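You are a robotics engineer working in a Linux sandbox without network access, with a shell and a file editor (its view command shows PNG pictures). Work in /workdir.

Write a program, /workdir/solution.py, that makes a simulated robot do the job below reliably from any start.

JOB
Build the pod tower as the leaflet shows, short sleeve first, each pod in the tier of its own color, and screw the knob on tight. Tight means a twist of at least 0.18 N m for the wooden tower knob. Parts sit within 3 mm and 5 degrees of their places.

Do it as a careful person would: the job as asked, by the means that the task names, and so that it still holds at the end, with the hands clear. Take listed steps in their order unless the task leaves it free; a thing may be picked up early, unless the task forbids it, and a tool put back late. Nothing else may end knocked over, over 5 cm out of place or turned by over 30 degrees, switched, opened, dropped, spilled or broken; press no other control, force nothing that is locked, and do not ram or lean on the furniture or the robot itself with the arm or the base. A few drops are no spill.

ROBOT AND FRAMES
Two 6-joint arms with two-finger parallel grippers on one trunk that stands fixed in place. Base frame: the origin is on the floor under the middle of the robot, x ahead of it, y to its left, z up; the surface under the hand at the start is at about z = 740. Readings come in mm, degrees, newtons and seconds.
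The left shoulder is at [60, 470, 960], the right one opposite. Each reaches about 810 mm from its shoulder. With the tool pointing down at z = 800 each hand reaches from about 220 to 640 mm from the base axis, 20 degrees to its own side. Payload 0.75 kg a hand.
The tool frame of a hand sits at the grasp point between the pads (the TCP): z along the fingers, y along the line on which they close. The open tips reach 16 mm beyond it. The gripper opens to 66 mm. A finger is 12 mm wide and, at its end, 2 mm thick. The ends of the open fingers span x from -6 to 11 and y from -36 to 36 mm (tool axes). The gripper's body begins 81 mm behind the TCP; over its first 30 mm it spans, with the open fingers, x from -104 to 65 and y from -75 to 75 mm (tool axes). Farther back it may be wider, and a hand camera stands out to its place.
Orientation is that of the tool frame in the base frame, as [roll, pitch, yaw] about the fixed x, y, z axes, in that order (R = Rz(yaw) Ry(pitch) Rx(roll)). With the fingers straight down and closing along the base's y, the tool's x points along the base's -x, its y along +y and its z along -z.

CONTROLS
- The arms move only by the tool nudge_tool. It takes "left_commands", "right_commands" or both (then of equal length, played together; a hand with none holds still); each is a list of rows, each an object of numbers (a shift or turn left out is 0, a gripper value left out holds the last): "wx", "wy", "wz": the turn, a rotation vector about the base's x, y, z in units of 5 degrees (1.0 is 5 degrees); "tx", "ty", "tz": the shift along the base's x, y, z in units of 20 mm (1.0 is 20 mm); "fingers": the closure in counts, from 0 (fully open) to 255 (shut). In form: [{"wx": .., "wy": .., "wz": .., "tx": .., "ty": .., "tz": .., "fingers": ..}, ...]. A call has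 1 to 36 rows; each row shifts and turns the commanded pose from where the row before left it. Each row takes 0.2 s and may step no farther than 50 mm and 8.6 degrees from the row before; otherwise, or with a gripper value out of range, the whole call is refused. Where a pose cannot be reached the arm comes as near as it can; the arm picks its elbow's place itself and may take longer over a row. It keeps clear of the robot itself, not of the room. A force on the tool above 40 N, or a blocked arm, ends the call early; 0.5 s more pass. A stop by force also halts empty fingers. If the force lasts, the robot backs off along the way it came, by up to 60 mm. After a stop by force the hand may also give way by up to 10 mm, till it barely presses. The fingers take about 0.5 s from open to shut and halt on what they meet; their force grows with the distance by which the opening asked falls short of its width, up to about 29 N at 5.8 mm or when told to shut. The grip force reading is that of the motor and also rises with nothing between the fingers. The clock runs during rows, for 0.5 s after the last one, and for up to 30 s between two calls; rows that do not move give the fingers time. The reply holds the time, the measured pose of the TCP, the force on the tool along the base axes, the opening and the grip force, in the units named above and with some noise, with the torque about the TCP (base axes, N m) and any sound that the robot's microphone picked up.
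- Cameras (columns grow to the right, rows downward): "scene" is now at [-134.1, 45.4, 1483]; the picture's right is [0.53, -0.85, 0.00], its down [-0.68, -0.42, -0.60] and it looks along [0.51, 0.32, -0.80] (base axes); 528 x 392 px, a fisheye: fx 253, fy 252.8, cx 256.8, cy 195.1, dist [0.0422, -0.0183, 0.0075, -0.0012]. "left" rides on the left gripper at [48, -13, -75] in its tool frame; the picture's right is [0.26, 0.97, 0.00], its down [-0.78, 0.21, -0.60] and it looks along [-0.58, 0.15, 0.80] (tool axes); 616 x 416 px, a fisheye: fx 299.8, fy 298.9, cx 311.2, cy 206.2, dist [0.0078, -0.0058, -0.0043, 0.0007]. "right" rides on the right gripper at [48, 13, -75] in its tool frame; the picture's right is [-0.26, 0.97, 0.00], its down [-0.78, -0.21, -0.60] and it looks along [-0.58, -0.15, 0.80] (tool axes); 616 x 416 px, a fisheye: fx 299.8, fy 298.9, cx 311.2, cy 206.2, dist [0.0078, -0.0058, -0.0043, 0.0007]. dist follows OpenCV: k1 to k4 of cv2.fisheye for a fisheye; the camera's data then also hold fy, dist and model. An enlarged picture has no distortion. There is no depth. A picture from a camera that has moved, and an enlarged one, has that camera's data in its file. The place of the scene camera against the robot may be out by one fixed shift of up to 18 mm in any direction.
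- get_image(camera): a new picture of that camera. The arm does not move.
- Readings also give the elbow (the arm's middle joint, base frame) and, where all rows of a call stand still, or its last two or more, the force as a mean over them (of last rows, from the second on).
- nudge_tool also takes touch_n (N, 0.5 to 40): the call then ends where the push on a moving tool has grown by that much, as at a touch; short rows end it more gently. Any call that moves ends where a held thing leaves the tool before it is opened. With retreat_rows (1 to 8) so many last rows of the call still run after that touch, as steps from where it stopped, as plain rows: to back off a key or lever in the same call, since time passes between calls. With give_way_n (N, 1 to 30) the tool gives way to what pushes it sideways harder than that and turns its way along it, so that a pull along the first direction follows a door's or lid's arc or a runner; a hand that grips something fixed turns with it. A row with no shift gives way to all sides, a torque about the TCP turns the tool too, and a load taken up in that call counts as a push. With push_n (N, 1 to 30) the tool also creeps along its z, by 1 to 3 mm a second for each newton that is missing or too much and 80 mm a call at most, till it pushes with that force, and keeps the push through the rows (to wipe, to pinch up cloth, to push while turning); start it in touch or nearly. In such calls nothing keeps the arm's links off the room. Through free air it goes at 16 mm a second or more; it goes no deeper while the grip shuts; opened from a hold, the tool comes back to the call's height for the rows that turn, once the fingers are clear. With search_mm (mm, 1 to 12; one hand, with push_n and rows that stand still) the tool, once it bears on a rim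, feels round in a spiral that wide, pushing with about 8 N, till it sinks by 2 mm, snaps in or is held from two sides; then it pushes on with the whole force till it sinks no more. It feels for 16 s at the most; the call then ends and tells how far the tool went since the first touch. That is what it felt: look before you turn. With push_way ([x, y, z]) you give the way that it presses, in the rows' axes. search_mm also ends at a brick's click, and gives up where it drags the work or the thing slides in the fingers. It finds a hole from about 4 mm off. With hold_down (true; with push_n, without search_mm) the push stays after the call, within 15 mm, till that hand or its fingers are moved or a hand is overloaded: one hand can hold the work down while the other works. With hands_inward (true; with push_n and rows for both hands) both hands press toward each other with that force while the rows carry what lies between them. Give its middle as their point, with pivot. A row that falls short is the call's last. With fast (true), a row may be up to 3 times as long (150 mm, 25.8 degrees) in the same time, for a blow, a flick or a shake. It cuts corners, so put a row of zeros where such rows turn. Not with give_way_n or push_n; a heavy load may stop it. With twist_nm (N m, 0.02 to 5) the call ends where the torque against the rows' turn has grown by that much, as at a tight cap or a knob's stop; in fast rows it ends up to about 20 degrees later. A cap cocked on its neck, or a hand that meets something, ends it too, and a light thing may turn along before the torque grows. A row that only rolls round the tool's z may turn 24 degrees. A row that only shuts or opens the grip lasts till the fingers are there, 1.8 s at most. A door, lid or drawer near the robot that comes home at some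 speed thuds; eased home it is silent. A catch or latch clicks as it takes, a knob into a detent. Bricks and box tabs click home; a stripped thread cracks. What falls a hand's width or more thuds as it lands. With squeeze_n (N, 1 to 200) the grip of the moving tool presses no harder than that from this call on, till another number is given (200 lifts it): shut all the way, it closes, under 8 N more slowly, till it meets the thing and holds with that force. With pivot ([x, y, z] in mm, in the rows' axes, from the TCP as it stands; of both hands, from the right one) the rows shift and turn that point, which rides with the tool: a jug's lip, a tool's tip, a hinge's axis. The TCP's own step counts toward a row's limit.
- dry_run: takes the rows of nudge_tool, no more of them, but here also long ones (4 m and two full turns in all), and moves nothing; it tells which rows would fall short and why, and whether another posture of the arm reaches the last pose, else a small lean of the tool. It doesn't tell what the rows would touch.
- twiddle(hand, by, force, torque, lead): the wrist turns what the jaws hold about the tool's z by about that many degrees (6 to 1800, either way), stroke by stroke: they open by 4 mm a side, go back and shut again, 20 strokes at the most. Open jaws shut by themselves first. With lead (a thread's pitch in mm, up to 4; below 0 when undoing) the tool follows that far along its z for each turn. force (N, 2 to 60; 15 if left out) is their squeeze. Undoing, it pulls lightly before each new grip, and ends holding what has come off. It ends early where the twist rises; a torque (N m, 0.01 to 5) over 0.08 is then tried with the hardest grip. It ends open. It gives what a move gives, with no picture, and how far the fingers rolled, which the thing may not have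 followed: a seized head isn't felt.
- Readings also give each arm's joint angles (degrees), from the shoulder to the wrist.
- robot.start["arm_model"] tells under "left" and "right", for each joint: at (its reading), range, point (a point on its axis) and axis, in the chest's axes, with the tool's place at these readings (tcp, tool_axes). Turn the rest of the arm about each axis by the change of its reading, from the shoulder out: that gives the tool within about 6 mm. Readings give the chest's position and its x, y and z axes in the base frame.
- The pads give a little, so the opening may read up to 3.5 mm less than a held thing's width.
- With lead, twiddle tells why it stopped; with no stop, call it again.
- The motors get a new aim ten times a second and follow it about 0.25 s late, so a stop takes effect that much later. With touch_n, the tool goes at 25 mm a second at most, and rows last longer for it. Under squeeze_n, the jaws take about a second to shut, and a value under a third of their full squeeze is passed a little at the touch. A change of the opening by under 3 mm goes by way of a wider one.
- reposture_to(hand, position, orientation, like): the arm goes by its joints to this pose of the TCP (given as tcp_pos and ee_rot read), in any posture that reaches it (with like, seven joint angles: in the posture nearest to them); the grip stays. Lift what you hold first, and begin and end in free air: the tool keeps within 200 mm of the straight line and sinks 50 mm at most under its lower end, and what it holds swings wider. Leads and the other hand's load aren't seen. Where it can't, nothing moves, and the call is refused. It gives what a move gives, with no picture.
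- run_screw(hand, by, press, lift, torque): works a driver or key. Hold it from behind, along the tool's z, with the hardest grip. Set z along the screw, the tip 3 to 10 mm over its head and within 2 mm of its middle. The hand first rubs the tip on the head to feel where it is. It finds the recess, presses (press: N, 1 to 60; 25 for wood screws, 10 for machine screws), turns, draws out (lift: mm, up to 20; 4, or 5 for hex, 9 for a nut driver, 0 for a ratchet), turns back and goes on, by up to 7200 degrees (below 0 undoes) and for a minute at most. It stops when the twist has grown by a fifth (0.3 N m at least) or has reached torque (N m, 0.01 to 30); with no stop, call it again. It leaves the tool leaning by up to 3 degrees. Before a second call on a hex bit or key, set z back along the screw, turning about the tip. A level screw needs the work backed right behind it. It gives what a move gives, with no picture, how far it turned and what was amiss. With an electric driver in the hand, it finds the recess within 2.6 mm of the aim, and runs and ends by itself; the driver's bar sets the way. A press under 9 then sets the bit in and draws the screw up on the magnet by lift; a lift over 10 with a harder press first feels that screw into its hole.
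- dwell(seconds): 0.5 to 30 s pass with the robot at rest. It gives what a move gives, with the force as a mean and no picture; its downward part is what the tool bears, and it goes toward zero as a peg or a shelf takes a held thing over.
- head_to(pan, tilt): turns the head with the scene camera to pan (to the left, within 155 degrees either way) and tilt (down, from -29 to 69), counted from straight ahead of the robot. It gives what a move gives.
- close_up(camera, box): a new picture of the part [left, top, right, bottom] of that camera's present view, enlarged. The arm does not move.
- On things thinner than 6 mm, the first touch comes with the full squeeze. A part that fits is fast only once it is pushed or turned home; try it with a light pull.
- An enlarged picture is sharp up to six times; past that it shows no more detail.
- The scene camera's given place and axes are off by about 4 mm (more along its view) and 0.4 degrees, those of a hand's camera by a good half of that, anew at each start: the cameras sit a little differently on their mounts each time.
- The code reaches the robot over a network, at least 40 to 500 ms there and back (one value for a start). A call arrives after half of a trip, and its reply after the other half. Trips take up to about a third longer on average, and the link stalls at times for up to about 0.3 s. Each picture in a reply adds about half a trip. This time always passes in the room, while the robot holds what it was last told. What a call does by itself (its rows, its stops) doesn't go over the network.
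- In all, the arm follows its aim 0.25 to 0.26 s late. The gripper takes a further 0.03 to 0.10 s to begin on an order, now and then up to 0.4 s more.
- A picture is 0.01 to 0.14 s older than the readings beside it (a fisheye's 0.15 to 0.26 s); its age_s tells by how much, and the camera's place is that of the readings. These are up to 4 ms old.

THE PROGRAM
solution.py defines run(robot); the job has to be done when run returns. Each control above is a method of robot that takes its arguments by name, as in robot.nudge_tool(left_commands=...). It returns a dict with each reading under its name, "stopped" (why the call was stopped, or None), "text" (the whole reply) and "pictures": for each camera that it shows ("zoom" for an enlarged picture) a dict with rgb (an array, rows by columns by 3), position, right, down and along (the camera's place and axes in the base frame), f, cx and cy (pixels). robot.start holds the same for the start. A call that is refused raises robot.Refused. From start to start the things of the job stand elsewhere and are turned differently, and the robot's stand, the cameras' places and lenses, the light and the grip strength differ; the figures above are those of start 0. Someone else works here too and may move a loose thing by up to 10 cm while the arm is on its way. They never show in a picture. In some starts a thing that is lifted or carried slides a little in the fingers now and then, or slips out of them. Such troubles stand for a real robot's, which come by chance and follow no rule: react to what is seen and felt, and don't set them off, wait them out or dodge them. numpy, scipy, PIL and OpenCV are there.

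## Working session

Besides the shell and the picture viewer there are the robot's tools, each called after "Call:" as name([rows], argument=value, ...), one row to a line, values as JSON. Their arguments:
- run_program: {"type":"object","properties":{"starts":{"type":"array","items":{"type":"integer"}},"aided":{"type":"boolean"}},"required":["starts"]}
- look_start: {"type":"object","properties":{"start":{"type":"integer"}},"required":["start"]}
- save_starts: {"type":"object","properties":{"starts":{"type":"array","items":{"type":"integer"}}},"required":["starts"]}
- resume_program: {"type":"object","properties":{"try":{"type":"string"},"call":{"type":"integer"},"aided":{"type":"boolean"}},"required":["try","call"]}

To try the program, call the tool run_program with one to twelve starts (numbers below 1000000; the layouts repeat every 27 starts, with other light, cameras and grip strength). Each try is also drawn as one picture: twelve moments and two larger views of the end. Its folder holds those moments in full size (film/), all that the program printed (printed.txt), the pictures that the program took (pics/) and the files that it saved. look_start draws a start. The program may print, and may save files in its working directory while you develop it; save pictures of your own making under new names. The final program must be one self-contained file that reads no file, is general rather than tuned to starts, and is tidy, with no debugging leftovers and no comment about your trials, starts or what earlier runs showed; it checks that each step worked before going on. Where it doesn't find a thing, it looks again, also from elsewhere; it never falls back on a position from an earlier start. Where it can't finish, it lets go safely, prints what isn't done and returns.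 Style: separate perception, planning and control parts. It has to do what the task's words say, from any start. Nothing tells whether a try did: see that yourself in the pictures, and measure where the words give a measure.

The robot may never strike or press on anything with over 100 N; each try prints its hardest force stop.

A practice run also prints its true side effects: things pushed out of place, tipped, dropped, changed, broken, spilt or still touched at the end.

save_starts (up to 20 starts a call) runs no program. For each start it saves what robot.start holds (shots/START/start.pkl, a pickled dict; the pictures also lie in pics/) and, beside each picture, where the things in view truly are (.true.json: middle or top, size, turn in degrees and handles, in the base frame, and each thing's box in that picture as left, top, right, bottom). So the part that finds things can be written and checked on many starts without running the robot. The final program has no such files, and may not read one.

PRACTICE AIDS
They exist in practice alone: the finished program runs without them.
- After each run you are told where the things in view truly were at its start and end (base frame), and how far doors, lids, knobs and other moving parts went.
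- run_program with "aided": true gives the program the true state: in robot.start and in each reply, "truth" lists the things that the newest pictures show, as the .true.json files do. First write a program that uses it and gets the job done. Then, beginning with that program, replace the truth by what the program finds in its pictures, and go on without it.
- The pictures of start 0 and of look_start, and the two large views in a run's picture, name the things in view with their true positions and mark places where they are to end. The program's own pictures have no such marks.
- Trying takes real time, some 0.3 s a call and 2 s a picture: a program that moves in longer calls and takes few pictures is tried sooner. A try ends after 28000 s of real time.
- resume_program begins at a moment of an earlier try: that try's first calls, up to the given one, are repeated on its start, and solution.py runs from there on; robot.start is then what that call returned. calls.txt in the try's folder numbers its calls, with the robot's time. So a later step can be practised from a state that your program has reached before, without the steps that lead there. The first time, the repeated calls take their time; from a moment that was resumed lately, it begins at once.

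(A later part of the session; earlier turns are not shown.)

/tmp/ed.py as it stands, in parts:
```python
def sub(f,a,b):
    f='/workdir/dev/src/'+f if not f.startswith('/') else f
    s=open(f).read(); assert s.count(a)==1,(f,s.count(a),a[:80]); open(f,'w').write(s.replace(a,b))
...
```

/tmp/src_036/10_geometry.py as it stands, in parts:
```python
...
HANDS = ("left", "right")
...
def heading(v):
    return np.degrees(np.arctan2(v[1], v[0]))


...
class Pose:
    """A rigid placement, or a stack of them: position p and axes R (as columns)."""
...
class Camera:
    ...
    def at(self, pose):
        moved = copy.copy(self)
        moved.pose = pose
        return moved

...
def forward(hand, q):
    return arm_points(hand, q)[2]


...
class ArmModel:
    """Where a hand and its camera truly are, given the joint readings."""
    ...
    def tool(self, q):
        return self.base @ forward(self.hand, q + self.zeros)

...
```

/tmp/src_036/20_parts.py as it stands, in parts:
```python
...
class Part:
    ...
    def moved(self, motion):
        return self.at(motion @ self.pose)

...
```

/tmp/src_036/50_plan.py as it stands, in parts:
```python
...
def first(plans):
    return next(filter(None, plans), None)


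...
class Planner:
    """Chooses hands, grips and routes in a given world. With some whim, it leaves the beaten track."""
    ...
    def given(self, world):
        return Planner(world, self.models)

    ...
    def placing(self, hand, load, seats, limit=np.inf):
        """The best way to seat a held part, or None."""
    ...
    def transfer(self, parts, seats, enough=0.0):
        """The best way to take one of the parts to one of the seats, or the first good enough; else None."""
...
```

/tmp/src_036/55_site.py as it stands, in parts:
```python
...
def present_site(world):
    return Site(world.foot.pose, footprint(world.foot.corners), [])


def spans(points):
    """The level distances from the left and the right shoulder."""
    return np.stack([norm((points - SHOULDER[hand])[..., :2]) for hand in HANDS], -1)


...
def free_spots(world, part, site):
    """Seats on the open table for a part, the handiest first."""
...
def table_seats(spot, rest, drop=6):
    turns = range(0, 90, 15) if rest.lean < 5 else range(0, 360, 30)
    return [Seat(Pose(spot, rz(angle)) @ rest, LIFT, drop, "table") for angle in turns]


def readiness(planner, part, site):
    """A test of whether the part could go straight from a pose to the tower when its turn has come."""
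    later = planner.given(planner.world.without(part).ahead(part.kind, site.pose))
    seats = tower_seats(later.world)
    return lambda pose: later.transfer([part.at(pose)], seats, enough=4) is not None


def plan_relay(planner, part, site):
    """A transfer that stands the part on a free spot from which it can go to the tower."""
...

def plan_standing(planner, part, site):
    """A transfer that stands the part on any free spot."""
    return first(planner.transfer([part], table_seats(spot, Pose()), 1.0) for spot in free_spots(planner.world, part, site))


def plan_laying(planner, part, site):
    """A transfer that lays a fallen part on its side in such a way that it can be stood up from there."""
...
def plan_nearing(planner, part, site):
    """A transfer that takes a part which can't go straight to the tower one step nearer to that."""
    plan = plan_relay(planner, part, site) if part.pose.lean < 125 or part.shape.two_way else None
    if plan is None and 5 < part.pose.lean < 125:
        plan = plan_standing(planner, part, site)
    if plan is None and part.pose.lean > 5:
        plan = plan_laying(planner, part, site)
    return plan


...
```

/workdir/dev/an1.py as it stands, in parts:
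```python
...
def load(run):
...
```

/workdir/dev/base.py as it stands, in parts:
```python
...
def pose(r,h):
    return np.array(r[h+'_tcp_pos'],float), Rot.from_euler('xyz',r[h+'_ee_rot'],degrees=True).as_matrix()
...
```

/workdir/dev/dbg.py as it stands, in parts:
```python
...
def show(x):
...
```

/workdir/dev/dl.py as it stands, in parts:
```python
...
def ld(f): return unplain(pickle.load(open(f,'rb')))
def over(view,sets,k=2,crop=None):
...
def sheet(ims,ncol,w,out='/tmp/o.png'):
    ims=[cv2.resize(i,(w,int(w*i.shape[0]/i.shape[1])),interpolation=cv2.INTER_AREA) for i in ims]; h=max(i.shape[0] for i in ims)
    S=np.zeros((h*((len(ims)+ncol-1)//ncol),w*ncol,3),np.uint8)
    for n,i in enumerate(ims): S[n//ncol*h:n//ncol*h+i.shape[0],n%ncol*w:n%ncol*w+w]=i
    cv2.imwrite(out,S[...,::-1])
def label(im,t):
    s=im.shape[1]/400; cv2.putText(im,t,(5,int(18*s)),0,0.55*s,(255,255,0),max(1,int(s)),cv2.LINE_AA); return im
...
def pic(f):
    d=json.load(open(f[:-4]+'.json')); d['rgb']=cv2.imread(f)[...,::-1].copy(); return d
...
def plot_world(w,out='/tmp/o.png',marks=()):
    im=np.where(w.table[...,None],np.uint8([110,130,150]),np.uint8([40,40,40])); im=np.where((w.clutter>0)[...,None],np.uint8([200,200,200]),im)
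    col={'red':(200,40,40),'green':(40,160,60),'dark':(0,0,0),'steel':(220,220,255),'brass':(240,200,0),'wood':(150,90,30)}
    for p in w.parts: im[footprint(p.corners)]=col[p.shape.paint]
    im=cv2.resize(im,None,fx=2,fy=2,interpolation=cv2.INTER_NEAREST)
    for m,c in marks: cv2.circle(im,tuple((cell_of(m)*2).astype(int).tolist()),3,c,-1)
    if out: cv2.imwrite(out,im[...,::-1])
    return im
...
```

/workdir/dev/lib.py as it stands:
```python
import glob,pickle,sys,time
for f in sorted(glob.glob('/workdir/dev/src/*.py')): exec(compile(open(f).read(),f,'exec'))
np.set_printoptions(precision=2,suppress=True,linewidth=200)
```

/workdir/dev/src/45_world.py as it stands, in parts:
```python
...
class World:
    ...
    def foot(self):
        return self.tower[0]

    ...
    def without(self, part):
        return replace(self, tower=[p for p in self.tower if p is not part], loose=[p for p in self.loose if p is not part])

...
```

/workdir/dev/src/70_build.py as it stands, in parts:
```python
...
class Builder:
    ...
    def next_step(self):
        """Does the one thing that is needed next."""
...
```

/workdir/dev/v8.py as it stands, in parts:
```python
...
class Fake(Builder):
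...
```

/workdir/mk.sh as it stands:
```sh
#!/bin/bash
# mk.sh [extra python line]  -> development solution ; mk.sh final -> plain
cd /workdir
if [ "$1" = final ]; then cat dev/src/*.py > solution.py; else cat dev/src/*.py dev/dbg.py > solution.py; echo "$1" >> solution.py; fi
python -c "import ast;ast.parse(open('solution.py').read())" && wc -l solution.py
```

```bash
cd /workdir && grep "^24" /tmp/v8.out | cut -c1-400; cat /tmp/t12.py; cat > /tmp/t23.py <<'EOF'
exec(open('/workdir/dev/dl.py').read())
w=ld('/tmp/bad_3_24.pkl'); print(show(w.foot),w.foot.pose.yaw,len(w.tower),[(show(p),p.pose.lean,heading(p.pose.R[:,2])) for p in w.loose])
EOF
python /tmp/t23.py
```

```text
24 STUCK move the knob 17 moves 66s [green pod to 395,-130 lean 0] fR10>480,-240 gpR0>380,-380 dragL>417,-88 ssL50>360,60
# coverage: one fallen part somewhere round a tower at the stage when it is due
exec(open('/workdir/dev/v8.py').read().split("if __name__")[0])
seed=int(sys.argv[1]); rng=np.random.default_rng(seed); base=world_of(0); END=len(sys.argv)<4
if not END: end_grips=lambda part:Pose(np.zeros((0,3)),np.zeros((0,3,3)))
for trial in range(int(sys.argv[2])):
    kind=rng.choice(['short sleeve','red pod','long sleeve','green pod','green pod','ferrule','knob'])
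    foot=Pose([rng.uniform(350,420),rng.choice([-1,1])*rng.uniform(60,110),TABLE],rz(rng.uniform(0,90)))
    w=replace(base,loose=[]).ahead(kind,foot)
    rests=SHAPES[kind].rests()[1:]; rests=[r for r in rests if r.lean<170]; rest=rests[rng.integers(len(rests))]; mode=rng.choice(['wall','wall','open'])
    taken=np.any([~w.table,w.clutter>0,*(footprint(x.corners) for x in w.parts)],axis=0); dist=distance_to(taken)
    while True:
        if mode=='wall':
            side=foot@Pose(R=rz(90*rng.integers(4))); q=Part(kind,side@Pose([rng.uniform(70,95),rng.uniform(-50,50),0],rz(90+180*rng.integers(2)+rng.normal(0,15)))@rest)
            if 0<look_up(dist,q.corners).min()<3: break
        else:
            q=Part(kind,Pose([rng.uniform(250,700),rng.uniform(-500,500),TABLE],rz(rng.uniform(0,360)))@rest)
            if look_up(dist,q.corners).min()>3: break
    b=Fake(replace(w,loose=[q]),None); n=len(w.tower); t0=time.time(); res='ok'
    try:
        for i in range(6):
            if len(b.world.tower)>n: break
            b.fetch(kind)
        else: res='LOOP'
    except Stuck as e: res='STUCK'
    if res!='ok': pickle.dump(plain(b.world),open('/tmp/cov_%d_%d.pkl'%(seed,trial),'wb'))
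    print(trial,res,mode,kind,q.middle.round(),'span %.0f lean %.0f'%(spans(q.middle).min(),q.pose.lean),'%.0fs'%(time.time()-t0),' '.join(b.txt),flush=True)
foot@[417.3 -88.5 740. ] 10.379707624777936 14 [('knob@[471.3 197.4 740. ]', np.float64(0.00011870524413843855), np.float64(-132.5776778630105))]
```

```bash
cd /workdir && cat > /tmp/t23.py <<'EOF'
exec(open('/workdir/dev/dl.py').read())
w=ld('/tmp/bad_3_24.pkl'); k=w.loose[0]; site=present_site(w); pl=Planner(w,{h:ArmModel(h) for h in HANDS})
ready=readiness(pl,k,site); marks=[]
for spot in free_spots(w,k,site):
    a=pl.transfer([k],table_seats(spot,Pose()),1.0); b=ready(Pose(spot)); marks.append((spot,(255*bool(a),255*b,0)))
    if spans(spot).max()<760: print(spot,spans(spot).round(),a and a.placing.hand,b)
plot_world(w,marks=marks)
EOF
python /tmp/t23.py
```

```text
[ 360. -220.  740.] [752. 391.] None False
[340.  20. 740.] [530. 564.] left False
[380.  60. 740.] [520. 619.] left False
[340. 100. 740.] [464. 635.] left False
[440.  60. 740.] [559. 652.] left False
[400. 120. 740.] [488. 681.] left False
[360. 160. 740.] [431. 698.] left False
[ 540. -100.  740.] [745. 606.] None False
[460. 120. 740.] [532. 713.] left False
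[500.  60. 740.] [601. 689.] left False
[420. 180. 740.] [462. 743.] left False
[360. 220. 740.] [391. 752.] left False
[540. -40. 740.] [700. 644.] left False
[520. 120. 740.] [578. 748.] left False
[540.  20. 740.] [658. 686.] left False
```

View /tmp/o.png

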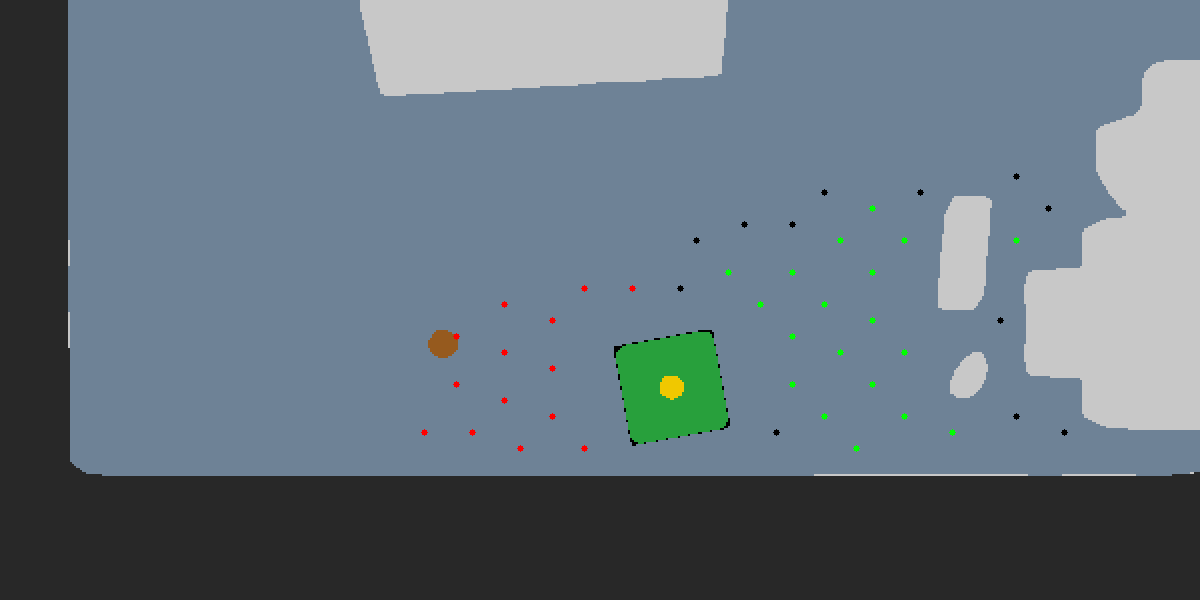

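```bash
cd /workdir && cat > /tmp/e4.py <<'EOF'
exec(open('/tmp/ed.py').read())
sub('55_site.py','''def plan_standing(''','''def plan_passing(planner, part, site):
    """A transfer that stands the part on a free spot from which it can be relayed."""
    ready, cleared = readiness(planner, part, site), planner.given(planner.world.without(part))
    spots = list(free_spots(planner.world, part, site))
    goals = [table_seats(spot, Pose()) for spot in itertools.islice((s for s in spots if ready(Pose(s))), 3)]
    for spot in spots:
        plan = planner.transfer([part], table_seats(spot, Pose()), 1.0)
        if plan and any(cleared.transfer([part.at(plan.placing.seat.pose)], seats, 4) for seats in goals):
            return plan
    return None


def plan_standing(''')
sub('55_site.py','''    plan = plan_relay(planner, part, site) if part.pose.lean < 125 or part.shape.two_way else None
    if plan is None and 5 < part.pose.lean < 125:
        plan = plan_standing(planner, part, site)
    if plan is None and part.pose.lean > 5:
        plan = plan_laying(planner, part, site)
    return plan
''','''    if part.pose.lean < 5 or (part.pose.lean > 175 and part.shape.two_way):
        ways = (plan_relay, plan_passing)
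    else:
        ways = (plan_relay, plan_standing, plan_laying) if part.pose.lean < 125 else (plan_laying,)
    return first(way(planner, part, site) for way in ways)
''')
EOF
python /tmp/e4.py; python dev/v8.py 3 24; cat > /tmp/t23.py <<'EOF'
exec(open('/workdir/dev/v8.py').read().split("if __name__")[0])
b=Fake(ld('/tmp/bad_3_24.pkl'),None); t0=time.time()
for i in range(4):
    if len(b.world.tower)<15: b.next_step()
print(b.txt,time.time()-t0)
EOF
python /tmp/t23.py; grep -v "missing \[\] bad \[\]" /tmp/t20.out | cut -c1-200; wc -l /tmp/t20.out
```

```text
24 ok 20 moves 30s [green pod to 395,-130 lean 0] fR10>480,-240 gpR0>380,-380 dragL>417,-88 kL0>340,20 ssL50>480,180 kR10>540,-280
['kL20>340,20', 'kR20>400,-240', 'kR0'] 15.21508502960205
028_start16 ERR list index out of range
028_start17 ERR list index out of range
028_start18 ERR list index out of range
028_start19 ERR list index out of range
028_start20 ERR list index out of range
028_start21 ERR list index out of range
028_start22 ERR list index out of range
028_start23 ERR list index out of range
028_start24 ERR list index out of range
028_start25 ERR list index out of range
028_start26 ERR list index out of range
029_start10 ERR list index out of range
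029_start2 ERR list index out of range
17 /tmp/t20.out
```

```bash
cd /workdir && rm -rf /tmp/src_037 && cp -r dev/src /tmp/src_037 && (nice -n 10 sh -c 'for s in 4 5 6; do python dev/v8.py $s $(seq 0 26); done' > /tmp/v8.out 2>&1 &) ; ./mk.sh "LIMIT=3200"
```

```text
2690 solution.py
```

Call:
run_program(starts=[131,132,133,134,135,136], aided=true)

```text
start 131: the program ran to its end; ended at 1266 s after 592 calls; force stops 0; side effects: none; picture: runs/037_start131/film.png
truly, at the start (base frame, mm): pod tower foot middle [584.0, 122.0, 824.0], turned 89.0 degrees; short spacer sleeve middle [482.0, 495.0, 754.0], turned -107.0 degrees; red tower tier middle [588.0, 337.0, 752.0], turned 162.0 degrees; dark roast pod middle [357.0, 359.0, 762.0], turned -101.0 degrees; dark roast pod middle [439.0, 134.0, 762.0], turned -101.0 degrees; dark roast pod middle [342.0, -42.0, 762.0], turned 19.0 degrees; dark roast pod middle [398.0, 436.0, 762.0], turned 50.0 degrees; long spacer sleeve middle [437.0, 331.0, 767.0], turned 20.0 degrees; green tower tier middle [508.0, -49.0, 752.0], turned 129.0 degrees; decaf pod middle [353.0, 132.0, 762.0], turned -58.0 degrees; decaf pod middle [341.0, 254.0, 762.0], turned -126.0 degrees; decaf pod middle [435.0, 215.0, 762.0], turned -55.0 degrees; decaf pod middle [484.0, -235.0, 762.0], turned -5.0 degrees; brass ferrule middle [307.0, -116.0, 746.0], turned 11.0 degrees; wooden tower knob middle [554.0, -187.0, 757.0], turned -113.0 degrees; whole shallot middle [372.0, -351.0, 755.0], turned -20.0 degrees
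truly, at the end (base frame, mm): pod tower foot middle [362.0, 70.0, 824.0], turned 88.0 degrees; red tower tier middle [362.0, 70.0, 794.0], turned -4.0 degrees; dark roast pod middle [329.0, 105.0, 782.0], turned -60.0 degrees; dark roast pod middle [326.0, 39.0, 782.0], turned 120.0 degrees; dark roast pod middle [394.0, 35.0, 782.0], turned -28.0 degrees; dark roast pod middle [397.0, 101.0, 782.0], turned 29.0 degrees; green tower tier middle [362.0, 70.0, 872.0], turned 87.0 degrees; decaf pod middle [398.0, 102.0, 860.0], turned 50.0 degrees; decaf pod middle [327.0, 39.0, 860.0], turned -145.0 degrees; decaf pod middle [330.0, 106.0, 860.0], turned -88.0 degrees; decaf pod middle [395.0, 35.0, 860.0], turned 172.0 degrees; brass ferrule middle [362.0, 69.0, 890.0], turned -128.0 degrees; wooden tower knob middle [362.0, 70.0, 913.0], turned -175.0 degrees; brown mailer left front ear middle [343.0, -534.0, 741.0], turned to -0.0 degrees (shut 90.0, open 0.0); brown mailer front wall middle [342.0, -670.0, 741.0], turned to 0.0 degrees (shut 90.0, open 0.0); brown mailer left outer wall middle [443.0, -530.0, 741.0], turned to 0.0 degrees (shut 90.0, open 0.0)
truly, parts that move: brown mailer left front ear turns from 90 (shut) to 0 (open) degrees: -0 at the start, -0 to -0 on the way, -0 at the end; brown mailer front wall turns from 90 (shut) to 0 (open) degrees: 0 at the start, 0 to 0 on the way, 0 at the end; brown mailer left outer wall turns from 90 (shut) to 0 (open) degrees: 0 at the start, 0 to 0 on the way, 0 at the end
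Setback: the green pod is no longer where it was.
The tower is built and the knob is tight.

start 132: the program ran to its end; ended at 1579 s after 636 calls; force stops 0; side effects: none; picture: runs/037_start132/film.png
truly, at the start (base frame, mm): pod tower foot middle [543.0, 30.0, 824.0], turned -86.0 degrees; red tower tier middle [659.0, 212.0, 752.0], turned 39.0 degrees; dark roast pod middle [574.0, 352.0, 762.0], turned -20.0 degrees; dark roast pod middle [392.0, -276.0, 762.0], turned 56.0 degrees; dark roast pod middle [423.0, 127.0, 762.0], turned 169.0 degrees; dark roast pod middle [408.0, 276.0, 762.0], turned 154.0 degrees; long spacer sleeve middle [360.0, 125.0, 767.0], turned 165.0 degrees; green tower tier middle [644.0, -164.0, 752.0], turned 52.0 degrees; decaf pod middle [462.0, -101.0, 762.0], turned 97.0 degrees; decaf pod middle [485.0, 458.0, 762.0], turned -72.0 degrees; decaf pod middle [487.0, 296.0, 762.0], turned -81.0 degrees; decaf pod middle [489.0, -357.0, 762.0], turned 114.0 degrees; brass ferrule middle [398.0, -17.0, 746.0], turned -128.0 degrees; wooden tower knob middle [468.0, 197.0, 757.0], turned 123.0 degrees; whole shallot middle [422.0, -451.0, 755.0], turned -20.0 degrees; rosemary carton middle [570.0, -445.0, 751.0], turned -5.0 degrees
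truly, at the end (base frame, mm): pod tower foot middle [401.0, -99.0, 824.0], turned -91.0 degrees; red tower tier middle [401.0, -99.0, 794.0], turned -2.0 degrees; dark roast pod middle [436.0, -65.0, 782.0], turned -173.0 degrees; dark roast pod middle [433.0, -133.0, 782.0], turned 38.0 degrees; dark roast pod middle [366.0, -133.0, 782.0], turned -103.0 degrees; dark roast pod middle [368.0, -63.0, 782.0], turned 3.0 degrees; long spacer sleeve middle [400.0, -99.0, 833.0], turned -178.0 degrees; green tower tier middle [400.0, -99.0, 872.0], turned 88.0 degrees; decaf pod middle [433.0, -134.0, 860.0], turned 28.0 degrees; decaf pod middle [368.0, -64.0, 860.0], turned 91.0 degrees; decaf pod middle [436.0, -67.0, 860.0], turned 96.0 degrees; decaf pod middle [365.0, -133.0, 860.0], turned 141.0 degrees; brass ferrule middle [401.0, -99.0, 890.0], turned -85.0 degrees; wooden tower knob middle [401.0, -99.0, 913.0], turned 85.0 degrees; whole shallot middle [422.0, -451.0, 755.0], turned -20.0 degrees; brown mailer left front ear middle [393.0, -634.0, 741.0], turned to -0.0 degrees (shut 90.0, open 0.0)
truly, parts that move: brown mailer left front ear turns from 90 (shut) to 0 (open) degrees: -0 at the start, -0 to -0 on the way, -0 at the end
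Setback: found no way to move the short sleeve.
Setback: found no way to move the short sleeve.
Setback: could not catch the thread with the knob.
The tower is built and the knob is tight.

start 133: the program ran to its end; ended at 1709 s after 772 calls; force stops 0; side effects: tower collar on the floor; picture: runs/037_start133/film.png
truly, at the start (base frame, mm): pod tower foot middle [543.0, 150.0, 824.0], turned 164.0 degrees; short spacer sleeve middle [423.0, 296.0, 754.0], turned 153.0 degrees; red tower tier middle [567.0, 309.0, 752.0], turned -94.0 degrees; dark roast pod middle [651.0, 428.0, 762.0], turned 38.0 degrees; dark roast pod middle [354.0, -17.0, 762.0], turned 77.0 degrees; dark roast pod middle [454.0, 22.0, 762.0], turned -162.0 degrees; dark roast pod middle [330.0, 424.0, 762.0], turned -138.0 degrees; long spacer sleeve middle [341.0, 199.0, 767.0], turned -40.0 degrees; green tower tier middle [601.0, -20.0, 752.0], turned 91.0 degrees; decaf pod middle [545.0, -132.0, 762.0], turned -50.0 degrees; decaf pod middle [354.0, 328.0, 762.0], turned 134.0 degrees; decaf pod middle [458.0, 409.0, 762.0], turned -172.0 degrees; decaf pod middle [569.0, -211.0, 762.0], turned -96.0 degrees; brass ferrule middle [405.0, 152.0, 746.0], turned 108.0 degrees; wooden tower knob middle [348.0, 108.0, 757.0], turned 28.0 degrees; whole shallot middle [372.0, -351.0, 755.0], turned -20.0 degrees
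truly, at the end (base frame, mm): pod tower foot middle [361.0, 93.0, 824.0], turned 161.0 degrees; red tower tier middle [360.0, 92.0, 794.0], turned -108.0 degrees; dark roast pod middle [403.0, 113.0, 782.0], turned -161.0 degrees; dark roast pod middle [382.0, 50.0, 782.0], turned 31.0 degrees; dark roast pod middle [317.0, 72.0, 782.0], turned -80.0 degrees; dark roast pod middle [338.0, 135.0, 782.0], turned -7.0 degrees; long spacer sleeve middle [361.0, 93.0, 833.0], turned 6.0 degrees; green tower tier middle [361.0, 92.0, 872.0], turned -19.0 degrees; decaf pod middle [404.0, 114.0, 860.0], turned -84.0 degrees; decaf pod middle [381.0, 49.0, 860.0], turned 45.0 degrees; decaf pod middle [317.0, 71.0, 860.0], turned 66.0 degrees; decaf pod middle [339.0, 136.0, 860.0], turned 67.0 degrees; brass ferrule middle [132.0, 619.0, 11.0], turned -180.0 degrees; wooden tower knob middle [323.0, 255.0, 757.0], turned 80.0 degrees; brown mailer left front ear middle [343.0, -534.0, 741.0], turned to -0.0 degrees (shut 90.0, open 0.0); brown mailer front wall middle [342.0, -670.0, 741.0], turned to 0.0 degrees (shut 90.0, open 0.0)
truly, parts that move: brown mailer left front ear turns from 90 (shut) to 0 (open) degrees: -0 at the start, -0 to -0 on the way, -0 at the end; brown mailer left lid wing turns from 90 (shut) to 0 (open) degrees: 0 at the start, 0 to 0 on the way, 0 at the end; brown mailer front wall turns from 90 (shut) to 0 (open) degrees: 0 at the start, 0 to 0 on the way, 0 at the end
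Setback: the short sleeve slipped out of the fingers.
Setback: the long sleeve slipped out of the fingers.
Setback: the green pod is no longer where it was.
Setback: could not seat the ferrule as it now lies in the fingers.
Setback: could not seat the ferrule as it now lies in the fingers.
Setback: could not find the ferrule.
Setback: could not find the ferrule.
Setback: could not find the ferrule.
Setback: could not find the ferrule.
Setback: could not find the ferrule.
Setback: could not find the ferrule.
Stopped: could not find the ferrule. Not done: ferrule, knob, screwing the knob down tight.

start 134: the program ran to its end; ended at 1373 s after 592 calls; force stops 0; side effects: none; picture: runs/037_start134/film.png
truly, at the start (base frame, mm): pod tower foot middle [562.0, 83.0, 824.0], turned -10.0 degrees; short spacer sleeve middle [453.0, 96.0, 754.0], turned -29.0 degrees; red tower tier middle [616.0, 332.0, 752.0], turned 84.0 degrees; dark roast pod middle [364.0, 241.0, 762.0], turned 49.0 degrees; dark roast pod middle [333.0, -109.0, 762.0], turned -108.0 degrees; dark roast pod middle [424.0, 27.0, 762.0], turned -147.0 degrees; dark roast pod middle [363.0, 320.0, 762.0], turned 84.0 degrees; long spacer sleeve middle [438.0, -68.0, 767.0], turned -145.0 degrees; green tower tier middle [500.0, -214.0, 752.0], turned 95.0 degrees; decaf pod middle [323.0, 117.0, 762.0], turned -89.0 degrees; decaf pod middle [383.0, 456.0, 762.0], turned 128.0 degrees; decaf pod middle [490.0, 480.0, 762.0], turned -163.0 degrees; decaf pod middle [330.0, -3.0, 762.0], turned -110.0 degrees; brass ferrule middle [461.0, 248.0, 746.0], turned -88.0 degrees; wooden tower knob middle [449.0, 155.0, 757.0], turned 58.0 degrees
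truly, at the end (base frame, mm): pod tower foot middle [358.0, 100.0, 824.0], turned -13.0 degrees; red tower tier middle [358.0, 101.0, 794.0], turned 168.0 degrees; dark roast pod middle [385.0, 60.0, 782.0], turned -84.0 degrees; dark roast pod middle [318.0, 75.0, 782.0], turned 1.0 degrees; dark roast pod middle [331.0, 141.0, 782.0], turned 140.0 degrees; green tower tier middle [359.0, 101.0, 872.0], turned 77.0 degrees; decaf pod middle [384.0, 60.0, 860.0], turned -88.0 degrees; decaf pod middle [399.0, 126.0, 860.0], turned 131.0 degrees; decaf pod middle [318.0, 76.0, 860.0], turned 34.0 degrees; decaf pod middle [333.0, 141.0, 860.0], turned 147.0 degrees; brass ferrule middle [358.0, 101.0, 890.0], turned 153.0 degrees; wooden tower knob middle [358.0, 100.0, 913.0], turned 113.0 degrees; brown mailer left front ear middle [343.0, -584.0, 741.0], turned to -0.0 degrees (shut 90.0, open 0.0); whole shallot middle [372.0, -401.0, 755.0], turned -20.0 degrees; brown mailer left wall top middle [443.0, -545.0, 741.0], turned to 0.0 degrees (shut 90.0, open 0.0); brown mailer left inner wall middle [443.0, -511.0, 741.0], turned to 0.0 degrees (shut 90.0, open 0.0)
truly, parts that move: brown mailer left front ear turns from 90 (shut) to 0 (open) degrees: -0 at the start, -0 to -0 on the way, -0 at the end; brown mailer left wall top turns from 90 (shut) to 0 (open) degrees: 0 at the start, 0 to 0 on the way, 0 at the end; brown mailer left inner wall turns from 90 (shut) to 0 (open) degrees: 0 at the start, 0 to 0 on the way, 0 at the end
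The tower is built and the knob is tight.

start 135: the program ran to its end; ended at 1258 s after 628 calls; force stops 0; side effects: none; picture: runs/037_start135/film.png
truly, at the start (base frame, mm): pod tower foot middle [607.0, 110.0, 824.0], turned -94.0 degrees; short spacer sleeve middle [502.0, 135.0, 754.0], turned 3.0 degrees; red tower tier middle [601.0, 288.0, 752.0], turned -167.0 degrees; dark roast pod middle [344.0, 384.0, 762.0], turned 106.0 degrees; dark roast pod middle [287.0, -75.0, 762.0], turned -83.0 degrees; dark roast pod middle [377.0, 0.0, 762.0], turned -94.0 degrees; dark roast pod middle [452.0, 252.0, 762.0], turned 78.0 degrees; long spacer sleeve middle [366.0, 194.0, 767.0], turned 67.0 degrees; green tower tier middle [584.0, -128.0, 752.0], turned 7.0 degrees; decaf pod middle [405.0, -144.0, 762.0], turned -106.0 degrees; decaf pod middle [443.0, 133.0, 762.0], turned -41.0 degrees; decaf pod middle [488.0, 28.0, 762.0], turned 83.0 degrees; decaf pod middle [367.0, -224.0, 762.0], turned -61.0 degrees; brass ferrule middle [472.0, -131.0, 746.0], turned 154.0 degrees; wooden tower knob middle [346.0, 81.0, 757.0], turned -101.0 degrees
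truly, at the end (base frame, mm): pod tower foot middle [372.0, 82.0, 824.0], turned -93.0 degrees; red tower tier middle [372.0, 82.0, 794.0], turned 86.0 degrees; dark roast pod middle [340.0, 119.0, 782.0], turned 27.0 degrees; dark roast pod middle [336.0, 51.0, 782.0], turned 103.0 degrees; dark roast pod middle [402.0, 46.0, 782.0], turned 157.0 degrees; dark roast pod middle [407.0, 113.0, 782.0], turned 80.0 degrees; green tower tier middle [371.0, 82.0, 872.0], turned 85.0 degrees; decaf pod middle [401.0, 45.0, 860.0], turned 124.0 degrees; decaf pod middle [408.0, 113.0, 860.0], turned -30.0 degrees; decaf pod middle [334.0, 52.0, 860.0], turned 116.0 degrees; decaf pod middle [340.0, 119.0, 860.0], turned 125.0 degrees; brass ferrule middle [371.0, 82.0, 890.0], turned 103.0 degrees; wooden tower knob middle [372.0, 82.0, 913.0], turned 26.0 degrees; whole shallot middle [372.0, -451.0, 755.0], turned -20.0 degrees; brown mailer left front ear middle [343.0, -634.0, 741.0], turned to -0.0 degrees (shut 90.0, open 0.0); brown mailer left inner wall middle [443.0, -561.0, 741.0], turned to 0.0 degrees (shut 90.0, open 0.0)
truly, parts that move: brown mailer left front ear turns from 90 (shut) to 0 (open) degrees: -0 at the start, -0 to -0 on the way, -0 at the end; brown mailer left inner wall turns from 90 (shut) to 0 (open) degrees: 0 at the start, 0 to 0 on the way, 0 at the end
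Setback: could not get the green tier over the stud.
The tower is built and the knob is tight.

start 136: the program ran to its end; ended at 1156 s after 516 calls; force stops 0; side effects: none; picture: runs/037_start136/film.png
truly, at the start (base frame, mm): pod tower foot middle [494.0, -200.0, 824.0], turned 83.0 degrees; short spacer sleeve middle [442.0, -30.0, 754.0], turned -104.0 degrees; red tower tier middle [581.0, -29.0, 752.0], turned 108.0 degrees; dark roast pod middle [492.0, 215.0, 762.0], turned -119.0 degrees; dark roast pod middle [379.0, -486.0, 762.0], turned -125.0 degrees; dark roast pod middle [494.0, -553.0, 762.0], turned -13.0 degrees; dark roast pod middle [392.0, 187.0, 762.0], turned -59.0 degrees; long spacer sleeve middle [351.0, -258.0, 767.0], turned -143.0 degrees; green tower tier middle [577.0, -413.0, 752.0], turned 4.0 degrees; decaf pod middle [665.0, -289.0, 762.0], turned 142.0 degrees; decaf pod middle [352.0, -4.0, 762.0], turned -35.0 degrees; decaf pod middle [553.0, 106.0, 762.0], turned -103.0 degrees; decaf pod middle [376.0, -369.0, 762.0], turned -98.0 degrees; brass ferrule middle [600.0, -170.0, 746.0], turned 127.0 degrees; wooden tower knob middle [303.0, -147.0, 757.0], turned 117.0 degrees
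truly, at the end (base frame, mm): pod tower foot middle [362.0, -130.0, 824.0], turned 81.0 degrees; red tower tier middle [362.0, -130.0, 794.0], turned 81.0 degrees; dark roast pod middle [324.0, -157.0, 782.0], turned 138.0 degrees; dark roast pod middle [402.0, -101.0, 782.0], turned -91.0 degrees; dark roast pod middle [390.0, -168.0, 782.0], turned -92.0 degrees; dark roast pod middle [334.0, -90.0, 782.0], turned 160.0 degrees; long spacer sleeve middle [361.0, -130.0, 833.0], turned 117.0 degrees; green tower tier middle [362.0, -130.0, 872.0], turned -9.0 degrees; decaf pod middle [401.0, -103.0, 860.0], turned -178.0 degrees; decaf pod middle [323.0, -159.0, 860.0], turned 58.0 degrees; decaf pod middle [334.0, -91.0, 860.0], turned -142.0 degrees; decaf pod middle [390.0, -169.0, 860.0], turned -138.0 degrees; brass ferrule middle [362.0, -129.0, 890.0], turned 163.0 degrees; wooden tower knob middle [362.0, -130.0, 913.0], turned -89.0 degrees; whole shallot middle [372.0, -651.0, 755.0], turned -20.0 degrees; rosemary carton middle [520.0, -645.0, 751.0], turned -5.0 degrees
The tower is built and the knob is tight.
```

```bash
cd /workdir; sed -n '/pick T(ferrule.*post/,$p' runs/037_start133/log.txt | cut -c1-230 | head -40; grep -v "missing \[\] bad \[\]" /tmp/t20.out | grep -v ERR | cut -c1-200; grep -c "bad" /tmp/t20.out; grep -c " ok " /tmp/v8.out; grep -v " ok " /tmp/v8.out | cut -c1-330
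```

```text
 492   995 pick T(ferrule@[538.4 437.7 740. ] tilt0 cost0.0 Pl(left post [359.1  97.  884. ] rel0))
 495  1003   sight_part ferrule@[538.4 437.7 740. ] => 0.95 moved [ 0.7  1.5 -1.6] err [-4.   7.2 -1.6] 
 497  1007   settle  => True miss [-0.4  0.  -1.1] 
 498  1008   fingers  => 26.9 
 499  1010 place Pl(left post [359.1  97.  884. ] rel0)
 505  1026   sight_load  => 0.94 moved [-0.6  0.7 -2.6] turned [ -0.  -32.7   0. ] err [-2.   4.8  1.5] lean 32.8/0 
 505  1026   sight_tower  => 0.67 tip moved [0.4 0.1 1.8] yaw 0.1 err [-1.5  4.1  1.8] yaw 0.9 
 505  1026   SETBACK could not seat the ferrule as it now lies in the fingers
 506  1031   STOP stopped in row 17 (left hand): the held thing left the tool; the commanded pose is now the measured one
 506  1031   NOTE heard thud
 507  1032   SETBACK the ferrule slipped out of the fingers
 511  1033 survey  => tower 13 loose 2 missing [] | foot err [-1.9  4.  -0. ] yaw 0.9 skews ['-0.2/1.0', '-0.4/0.0'] (3s)
 511  1033 pick T(ferrule@[378.7 438.  740. ] tilt0 cost0.2 Pl(left post [359.1  97.  884. ] rel0))
 514  1041   sight_part ferrule@[378.7 438.  740. ] => 0.98 moved [ 0.8  1.7 -1.8] err [-4.5  5.7 -1.8] 
 516  1044   settle  => True miss [-0.3  0.4  0.3] 
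 517  1046   fingers  => 26.9 
 518  1048 place Pl(left post [359.1  97.  884. ] rel0)
 524  1057   sight_load  => 0.95 moved [-1.  -0.5 -2.5] turned [ -0.  -32.9  -0. ] err [-1.6  4.3  0.1] lean 33.1/0 
 524  1057   sight_tower  => 0.69 tip moved [0.2 1.  1.4] yaw 0.2 err [-1.7  4.9  1.4] yaw 1.1 
 524  1057   SETBACK could not seat the ferrule as it now lies in the fingers
 525  1063   STOP stopped in row 19 (left hand): the held thing left the tool; the commanded pose is now the measured one
 525  1063   NOTE heard thud, thud
 526  1064   SETBACK the ferrule slipped out of the fingers
 529  1064 survey  => tower 13 loose 1 missing ['ferrule'] | foot err [-1.9  4.  -0. ] yaw 0.9 skews ['-0.2/1.0', '-0.4/0.0'] | TRUE ferrule [([132.0, 619.0, 11.0], 0)] (3s)
 529  1064 seek ferrule
 566  1166   SETBACK could not find the ferrule
 570  1173 survey  => tower 13 loose 1 missing ['ferrule'] | foot err [-1.9  4.  -0. ] yaw 0.9 skews ['-0.2/1.0', '-0.4/0.0'] | TRUE ferrule [([132.0, 619.0, 11.0], 0)] (2s)
 570  1173 seek ferrule
 607  1274   SETBACK could not find the ferrule
 611  1281 survey  => tower 13 loose 1 missing ['ferrule'] | foot err [-1.9  4.  -0. ] yaw 0.9 skews ['-0.2/1.0', '-0.4/0.0'] | TRUE ferrule [([132.0, 619.0, 11.0], 0)] (3s)
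 611  1281 seek ferrule
 648  1383   SETBACK could not find the ferrule
 652  1389 survey  => tower 13 loose 1 missing ['ferrule'] | foot err [-1.9  4.  -0. ] yaw 0.8 skews ['-0.1/1.0', '-0.4/0.0'] | TRUE ferrule [([132.0, 619.0, 11.0], 0)] (3s)
 652  1389 seek ferrule
 689  1490   SETBACK could not find the ferrule
 693  1497 survey  => tower 13 loose 1 missing ['ferrule'] | foot err [-1.9  4.  -0. ] yaw 0.9 skews ['-0.2/1.0', '-0.4/0.0'] | TRUE ferrule [([132.0, 619.0, 11.0], 0)] (2s)
 693  1497 seek ferrule
 730  1597   SETBACK could not find the ferrule
 734  1603 survey  => tower 13 loose 1 missing ['ferrule'] | foot err [-1.9  4.  -0. ] yaw 0.8 skews ['-0.2/1.0', '-0.4/0.0'] | TRUE ferrule [([132.0, 619.0, 11.0], 0)] 
 734  1603 seek ferrule
030_start105 missing ['short sleeve'] bad [] 18 10
37
81
```

```bash
cd /workdir && grep -B7 -A6 "SETBACK found no way" runs/037_start132/log.txt | cut -c1-200 | head -40; head -4 runs/037_start132/log.txt | cut -c1-200;  grep -B8 -A1 "SETBACK could not c" runs/037_start132/log.txt | cut -c1-200; grep -B6 -A1 "SETBACK" runs/037_start135/log.txt | cut -c1-200
```

```text
 150   432   plan_nearing  => None (15s)
 150   432     plan_standing  => None (5s)
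 150   432   plan_nearing  => None (15s)
 150   432     plan_standing  => None (5s)
 150   432   plan_nearing  => None (16s)
 150   432 plan_making_room  => None (195s)
 150   432 plan_moving_out  => None (3s)
 150   432 SETBACK found no way to move the short sleeve
 153   432 survey  => tower 1 loose 14 missing [] | foot err [ 2.   0.8 -0. ] yaw -0.4 skews [] | BAD [('short sleeve', 'err [ -36.8 -642.6   -3.7] lean 90.1/0')] | FALLEN short sleeve@[ 609.8 -609.  
 153   432 choose_site  => Site([401.  -98.2 740. ] None []) 
 153   432   plan_standing  => None (5s)
 153   432 plan_nearing  => None (17s)
 153   432   plan_standing  => None (5s)
 153   432 plan_nearing  => None (16s)
--
 153   432     plan_standing  => None (5s)
 153   432   plan_nearing  => None (17s)
 153   432     plan_standing  => None (5s)
 153   432   plan_nearing  => None (18s)
 153   432 plan_making_room  => None (211s)
 153   432 plan_moving_out  => None (3s)
 153   432 doubt short sleeve@[ 609.8 -609.   750.3]
 153   432 SETBACK found no way to move the short sleeve
 156   432 survey  => tower 1 loose 14 missing [] | foot err [ 2.1  0.8 -0. ] yaw -0.3 skews [] change 547 (3s)
 156   432 choose_site  => Site([401.1 -98.2 740. ] None []) 
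 156   432 plan_nearing  => T(short sleeve@[658.8  42.4 740. ] tilt50 cost3.1 Pl(left table [360.  60. 740.] rel0)) 
 156   432 pick T(short sleeve@[658.8  42.4 740. ] tilt50 cost3.1 Pl(left table [360.  60. 740.] rel0))
 159   510   sight_part short sleeve@[658.8  42.4 740. ] => 0.76 moved [ 1.6  0.1 -0.1] err [ 3.4 -0.5 -0.1] 
 161   515   settle  => True miss [ 0.5  0.8 -0.5] 
  50   148 set_up  => tower 1 loose 13 missing ['short sleeve'] | foot err [ 1.9  0.  -0. ] yaw -0.3 skews [] | TRUE short sleeve [([657.0, 43.0, 754.0], 0)] (26s)
  50   148 seek short sleeve
  57   179 survey  => tower 1 loose 14 missing [] | foot err [ 1.9  0.  -0. ] yaw -0.3 skews [] | BAD [('short sleeve', 'err [ -36.8 -642.6   -3.7] lean 90.1/0')] | FALLEN short sleeve@[ 609.8 -609.  
  57   179 choose_site  => Site([415. -90. 740.] left ['green pod', 'ferrule']) 
 518  1280   sight_load  => 0.86 moved [ 0.7 -0.2 -0.7] turned [0.1 0.1 0. ] err [ 1.5 -0.6  0.5] 
 518  1280   sight_tower  => 0.66 tip moved [-0.6  0.1  0.8] yaw -0.1 err [2.2 0.2 0.8] yaw -0.6 lean 0.7/0 
 526  1291   glide  => True miss [-0.7 -0.2 -4.4] 
 527  1292   lower  => True miss [1.  0.8 2.8] F [-1.4, -2.4, 4.3] 
 528  1292   sight_load  => 0.93 moved [-0.   0.1  0.1] turned [ 0.1  0.1 -0. ] err [ 1.7 -0.4  0.6] lean 1.4/1 
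 528  1292   catch_thread right [401.  -98.7 909.8]
 530  1303     stroke  => True twist 0.02 q5 160 z 938.7 
 531  1303     sight_load  => 0.94 moved [-0.6  0.8 -0.1] turned [-0.1 -1.9 -0.1] err [ 2.8 -0.2 -0.3] lean 2.4/2 
 531  1303     SETBACK could not catch the thread with the knob
 536  1312 survey  => tower 14 loose 0 missing [] | foot err [2.8 0.2 0. ] yaw -0.4 skews ['-0.4/0.0', '0.2/0.0'] change 336 (2s)
 356   741   fingers  => 18.5 
 357   743 place Pl(right post [375.2  81.4 860. ] rel0)
 363   755   sight_load  => 0.77 moved [-0.2 -1.2 -0.2] turned [ 0.5 -0.1  0.2] err [ 3.  -0.9  0.7] yaw -0.0 
 363   755   sight_tower  => 0.64 tip moved [-3.7  0.3  1.9] yaw 0.7 err [-1.5 -1.3  1.9] yaw 0.3 lean 0.5/0 
 365   758   glide  => True miss [-0.1  0.1  0.7] 
 368   764   lower  => False miss [0.2 2.  7.2] F [0.3, 0.6, 11.2] 
 368   764   SETBACK could not get the green tier over the stud
 373   772 survey  => tower 8 loose 6 missing [] | foot err [ 2.3 -1.5 -0. ] yaw -0.5 skews ['-1.3/-1.0'] (2s)
```

```bash
cd /workdir && cat > /tmp/t24.py <<'EOF'
exec(open('/workdir/dev/dl.py').read())
ims=[]
for n in (505,524):
    (v,tool,load),r,truth=ld('runs/037_start133/load_%04d.pkl'%n)
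    ims.append(over(v,[([load.moved(tool)],(255,255,0)),([r[0].moved(tool)],(255,0,255))],2,110))
    print([t for t in truth if 'ferrule' in t['name']], tool.p, tool.lean)
fs=sorted(glob.glob('runs/037_start133/pics/*_zoom.png'),key=lambda f:int(os.path.basename(f).split('_')[0]))
fs=[f for f in fs if json.load(open(f[:-4]+'.json'))['position'][2]<1400][-6:]
for f in fs[:2]+fs[3:5]: ims.append(label(cv2.resize(pic(f)['rgb'],(440,440)),os.path.basename(f)))
sheet([cv2.resize(i,(440,440)) for i in ims],3,440)
for m in pickle.load(open('runs/037_start133/moves.pkl','rb')):
    if 498<=m[0]<=507: print(m[0],forward('left',m[2]).p,forward('left',m[6]).p,m[6].round(),len(m[3]),m[10],m[11])
EOF
python /tmp/t24.py
```

```text
[{'name': 'brass ferrule', 'centre': [361.0, 89.0, 933.0], 'size': [28.0, 28.0, 12.0], 'yaw': 75.0, 'tilt': 0, 'foot_top_z': [927.0, 939.0]}] [357.5  91.2 943.7] 179.38319913073911
[{'name': 'brass ferrule', 'centre': [359.0, 89.0, 934.0], 'size': [28.0, 28.0, 12.0], 'yaw': 104.0, 'tilt': 0, 'foot_top_z': [927.0, 940.0]}] [358.8  92.9 944.6] 179.52005306378442
499 [547.3 434.3 756.3] [546.1 433.3 797.3] [ 4. 37. 86.  1. 55. 21.] 7 True [1.1, 0.0, -3.2]
500 [546.1 433.3 797.3] [374.4  52.7 958.8] [ 52.  33.  61.   2.  84. -53.] 18 True [-1.2, 1.7, -1.1]
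502 [374.4  52.7 958.8] [375.3 115.5 917.5] [ 48.  25.  82.   1.  70. -58.] 22 True [0.2, -1.7, 0.4]
504 [375.3 115.5 917.5] [356.   81.2 944.2] [ 52.  26.  75.   1.  77. -54.] 10 True [-0.4, 0.0, 0.4]
506 [356.   81.2 944.2] [ 316.3  515.2 1073.4] [-10. -19. 107.   0.  92. -22.] 18 False [-0.7, 0.0, -1.0]
```

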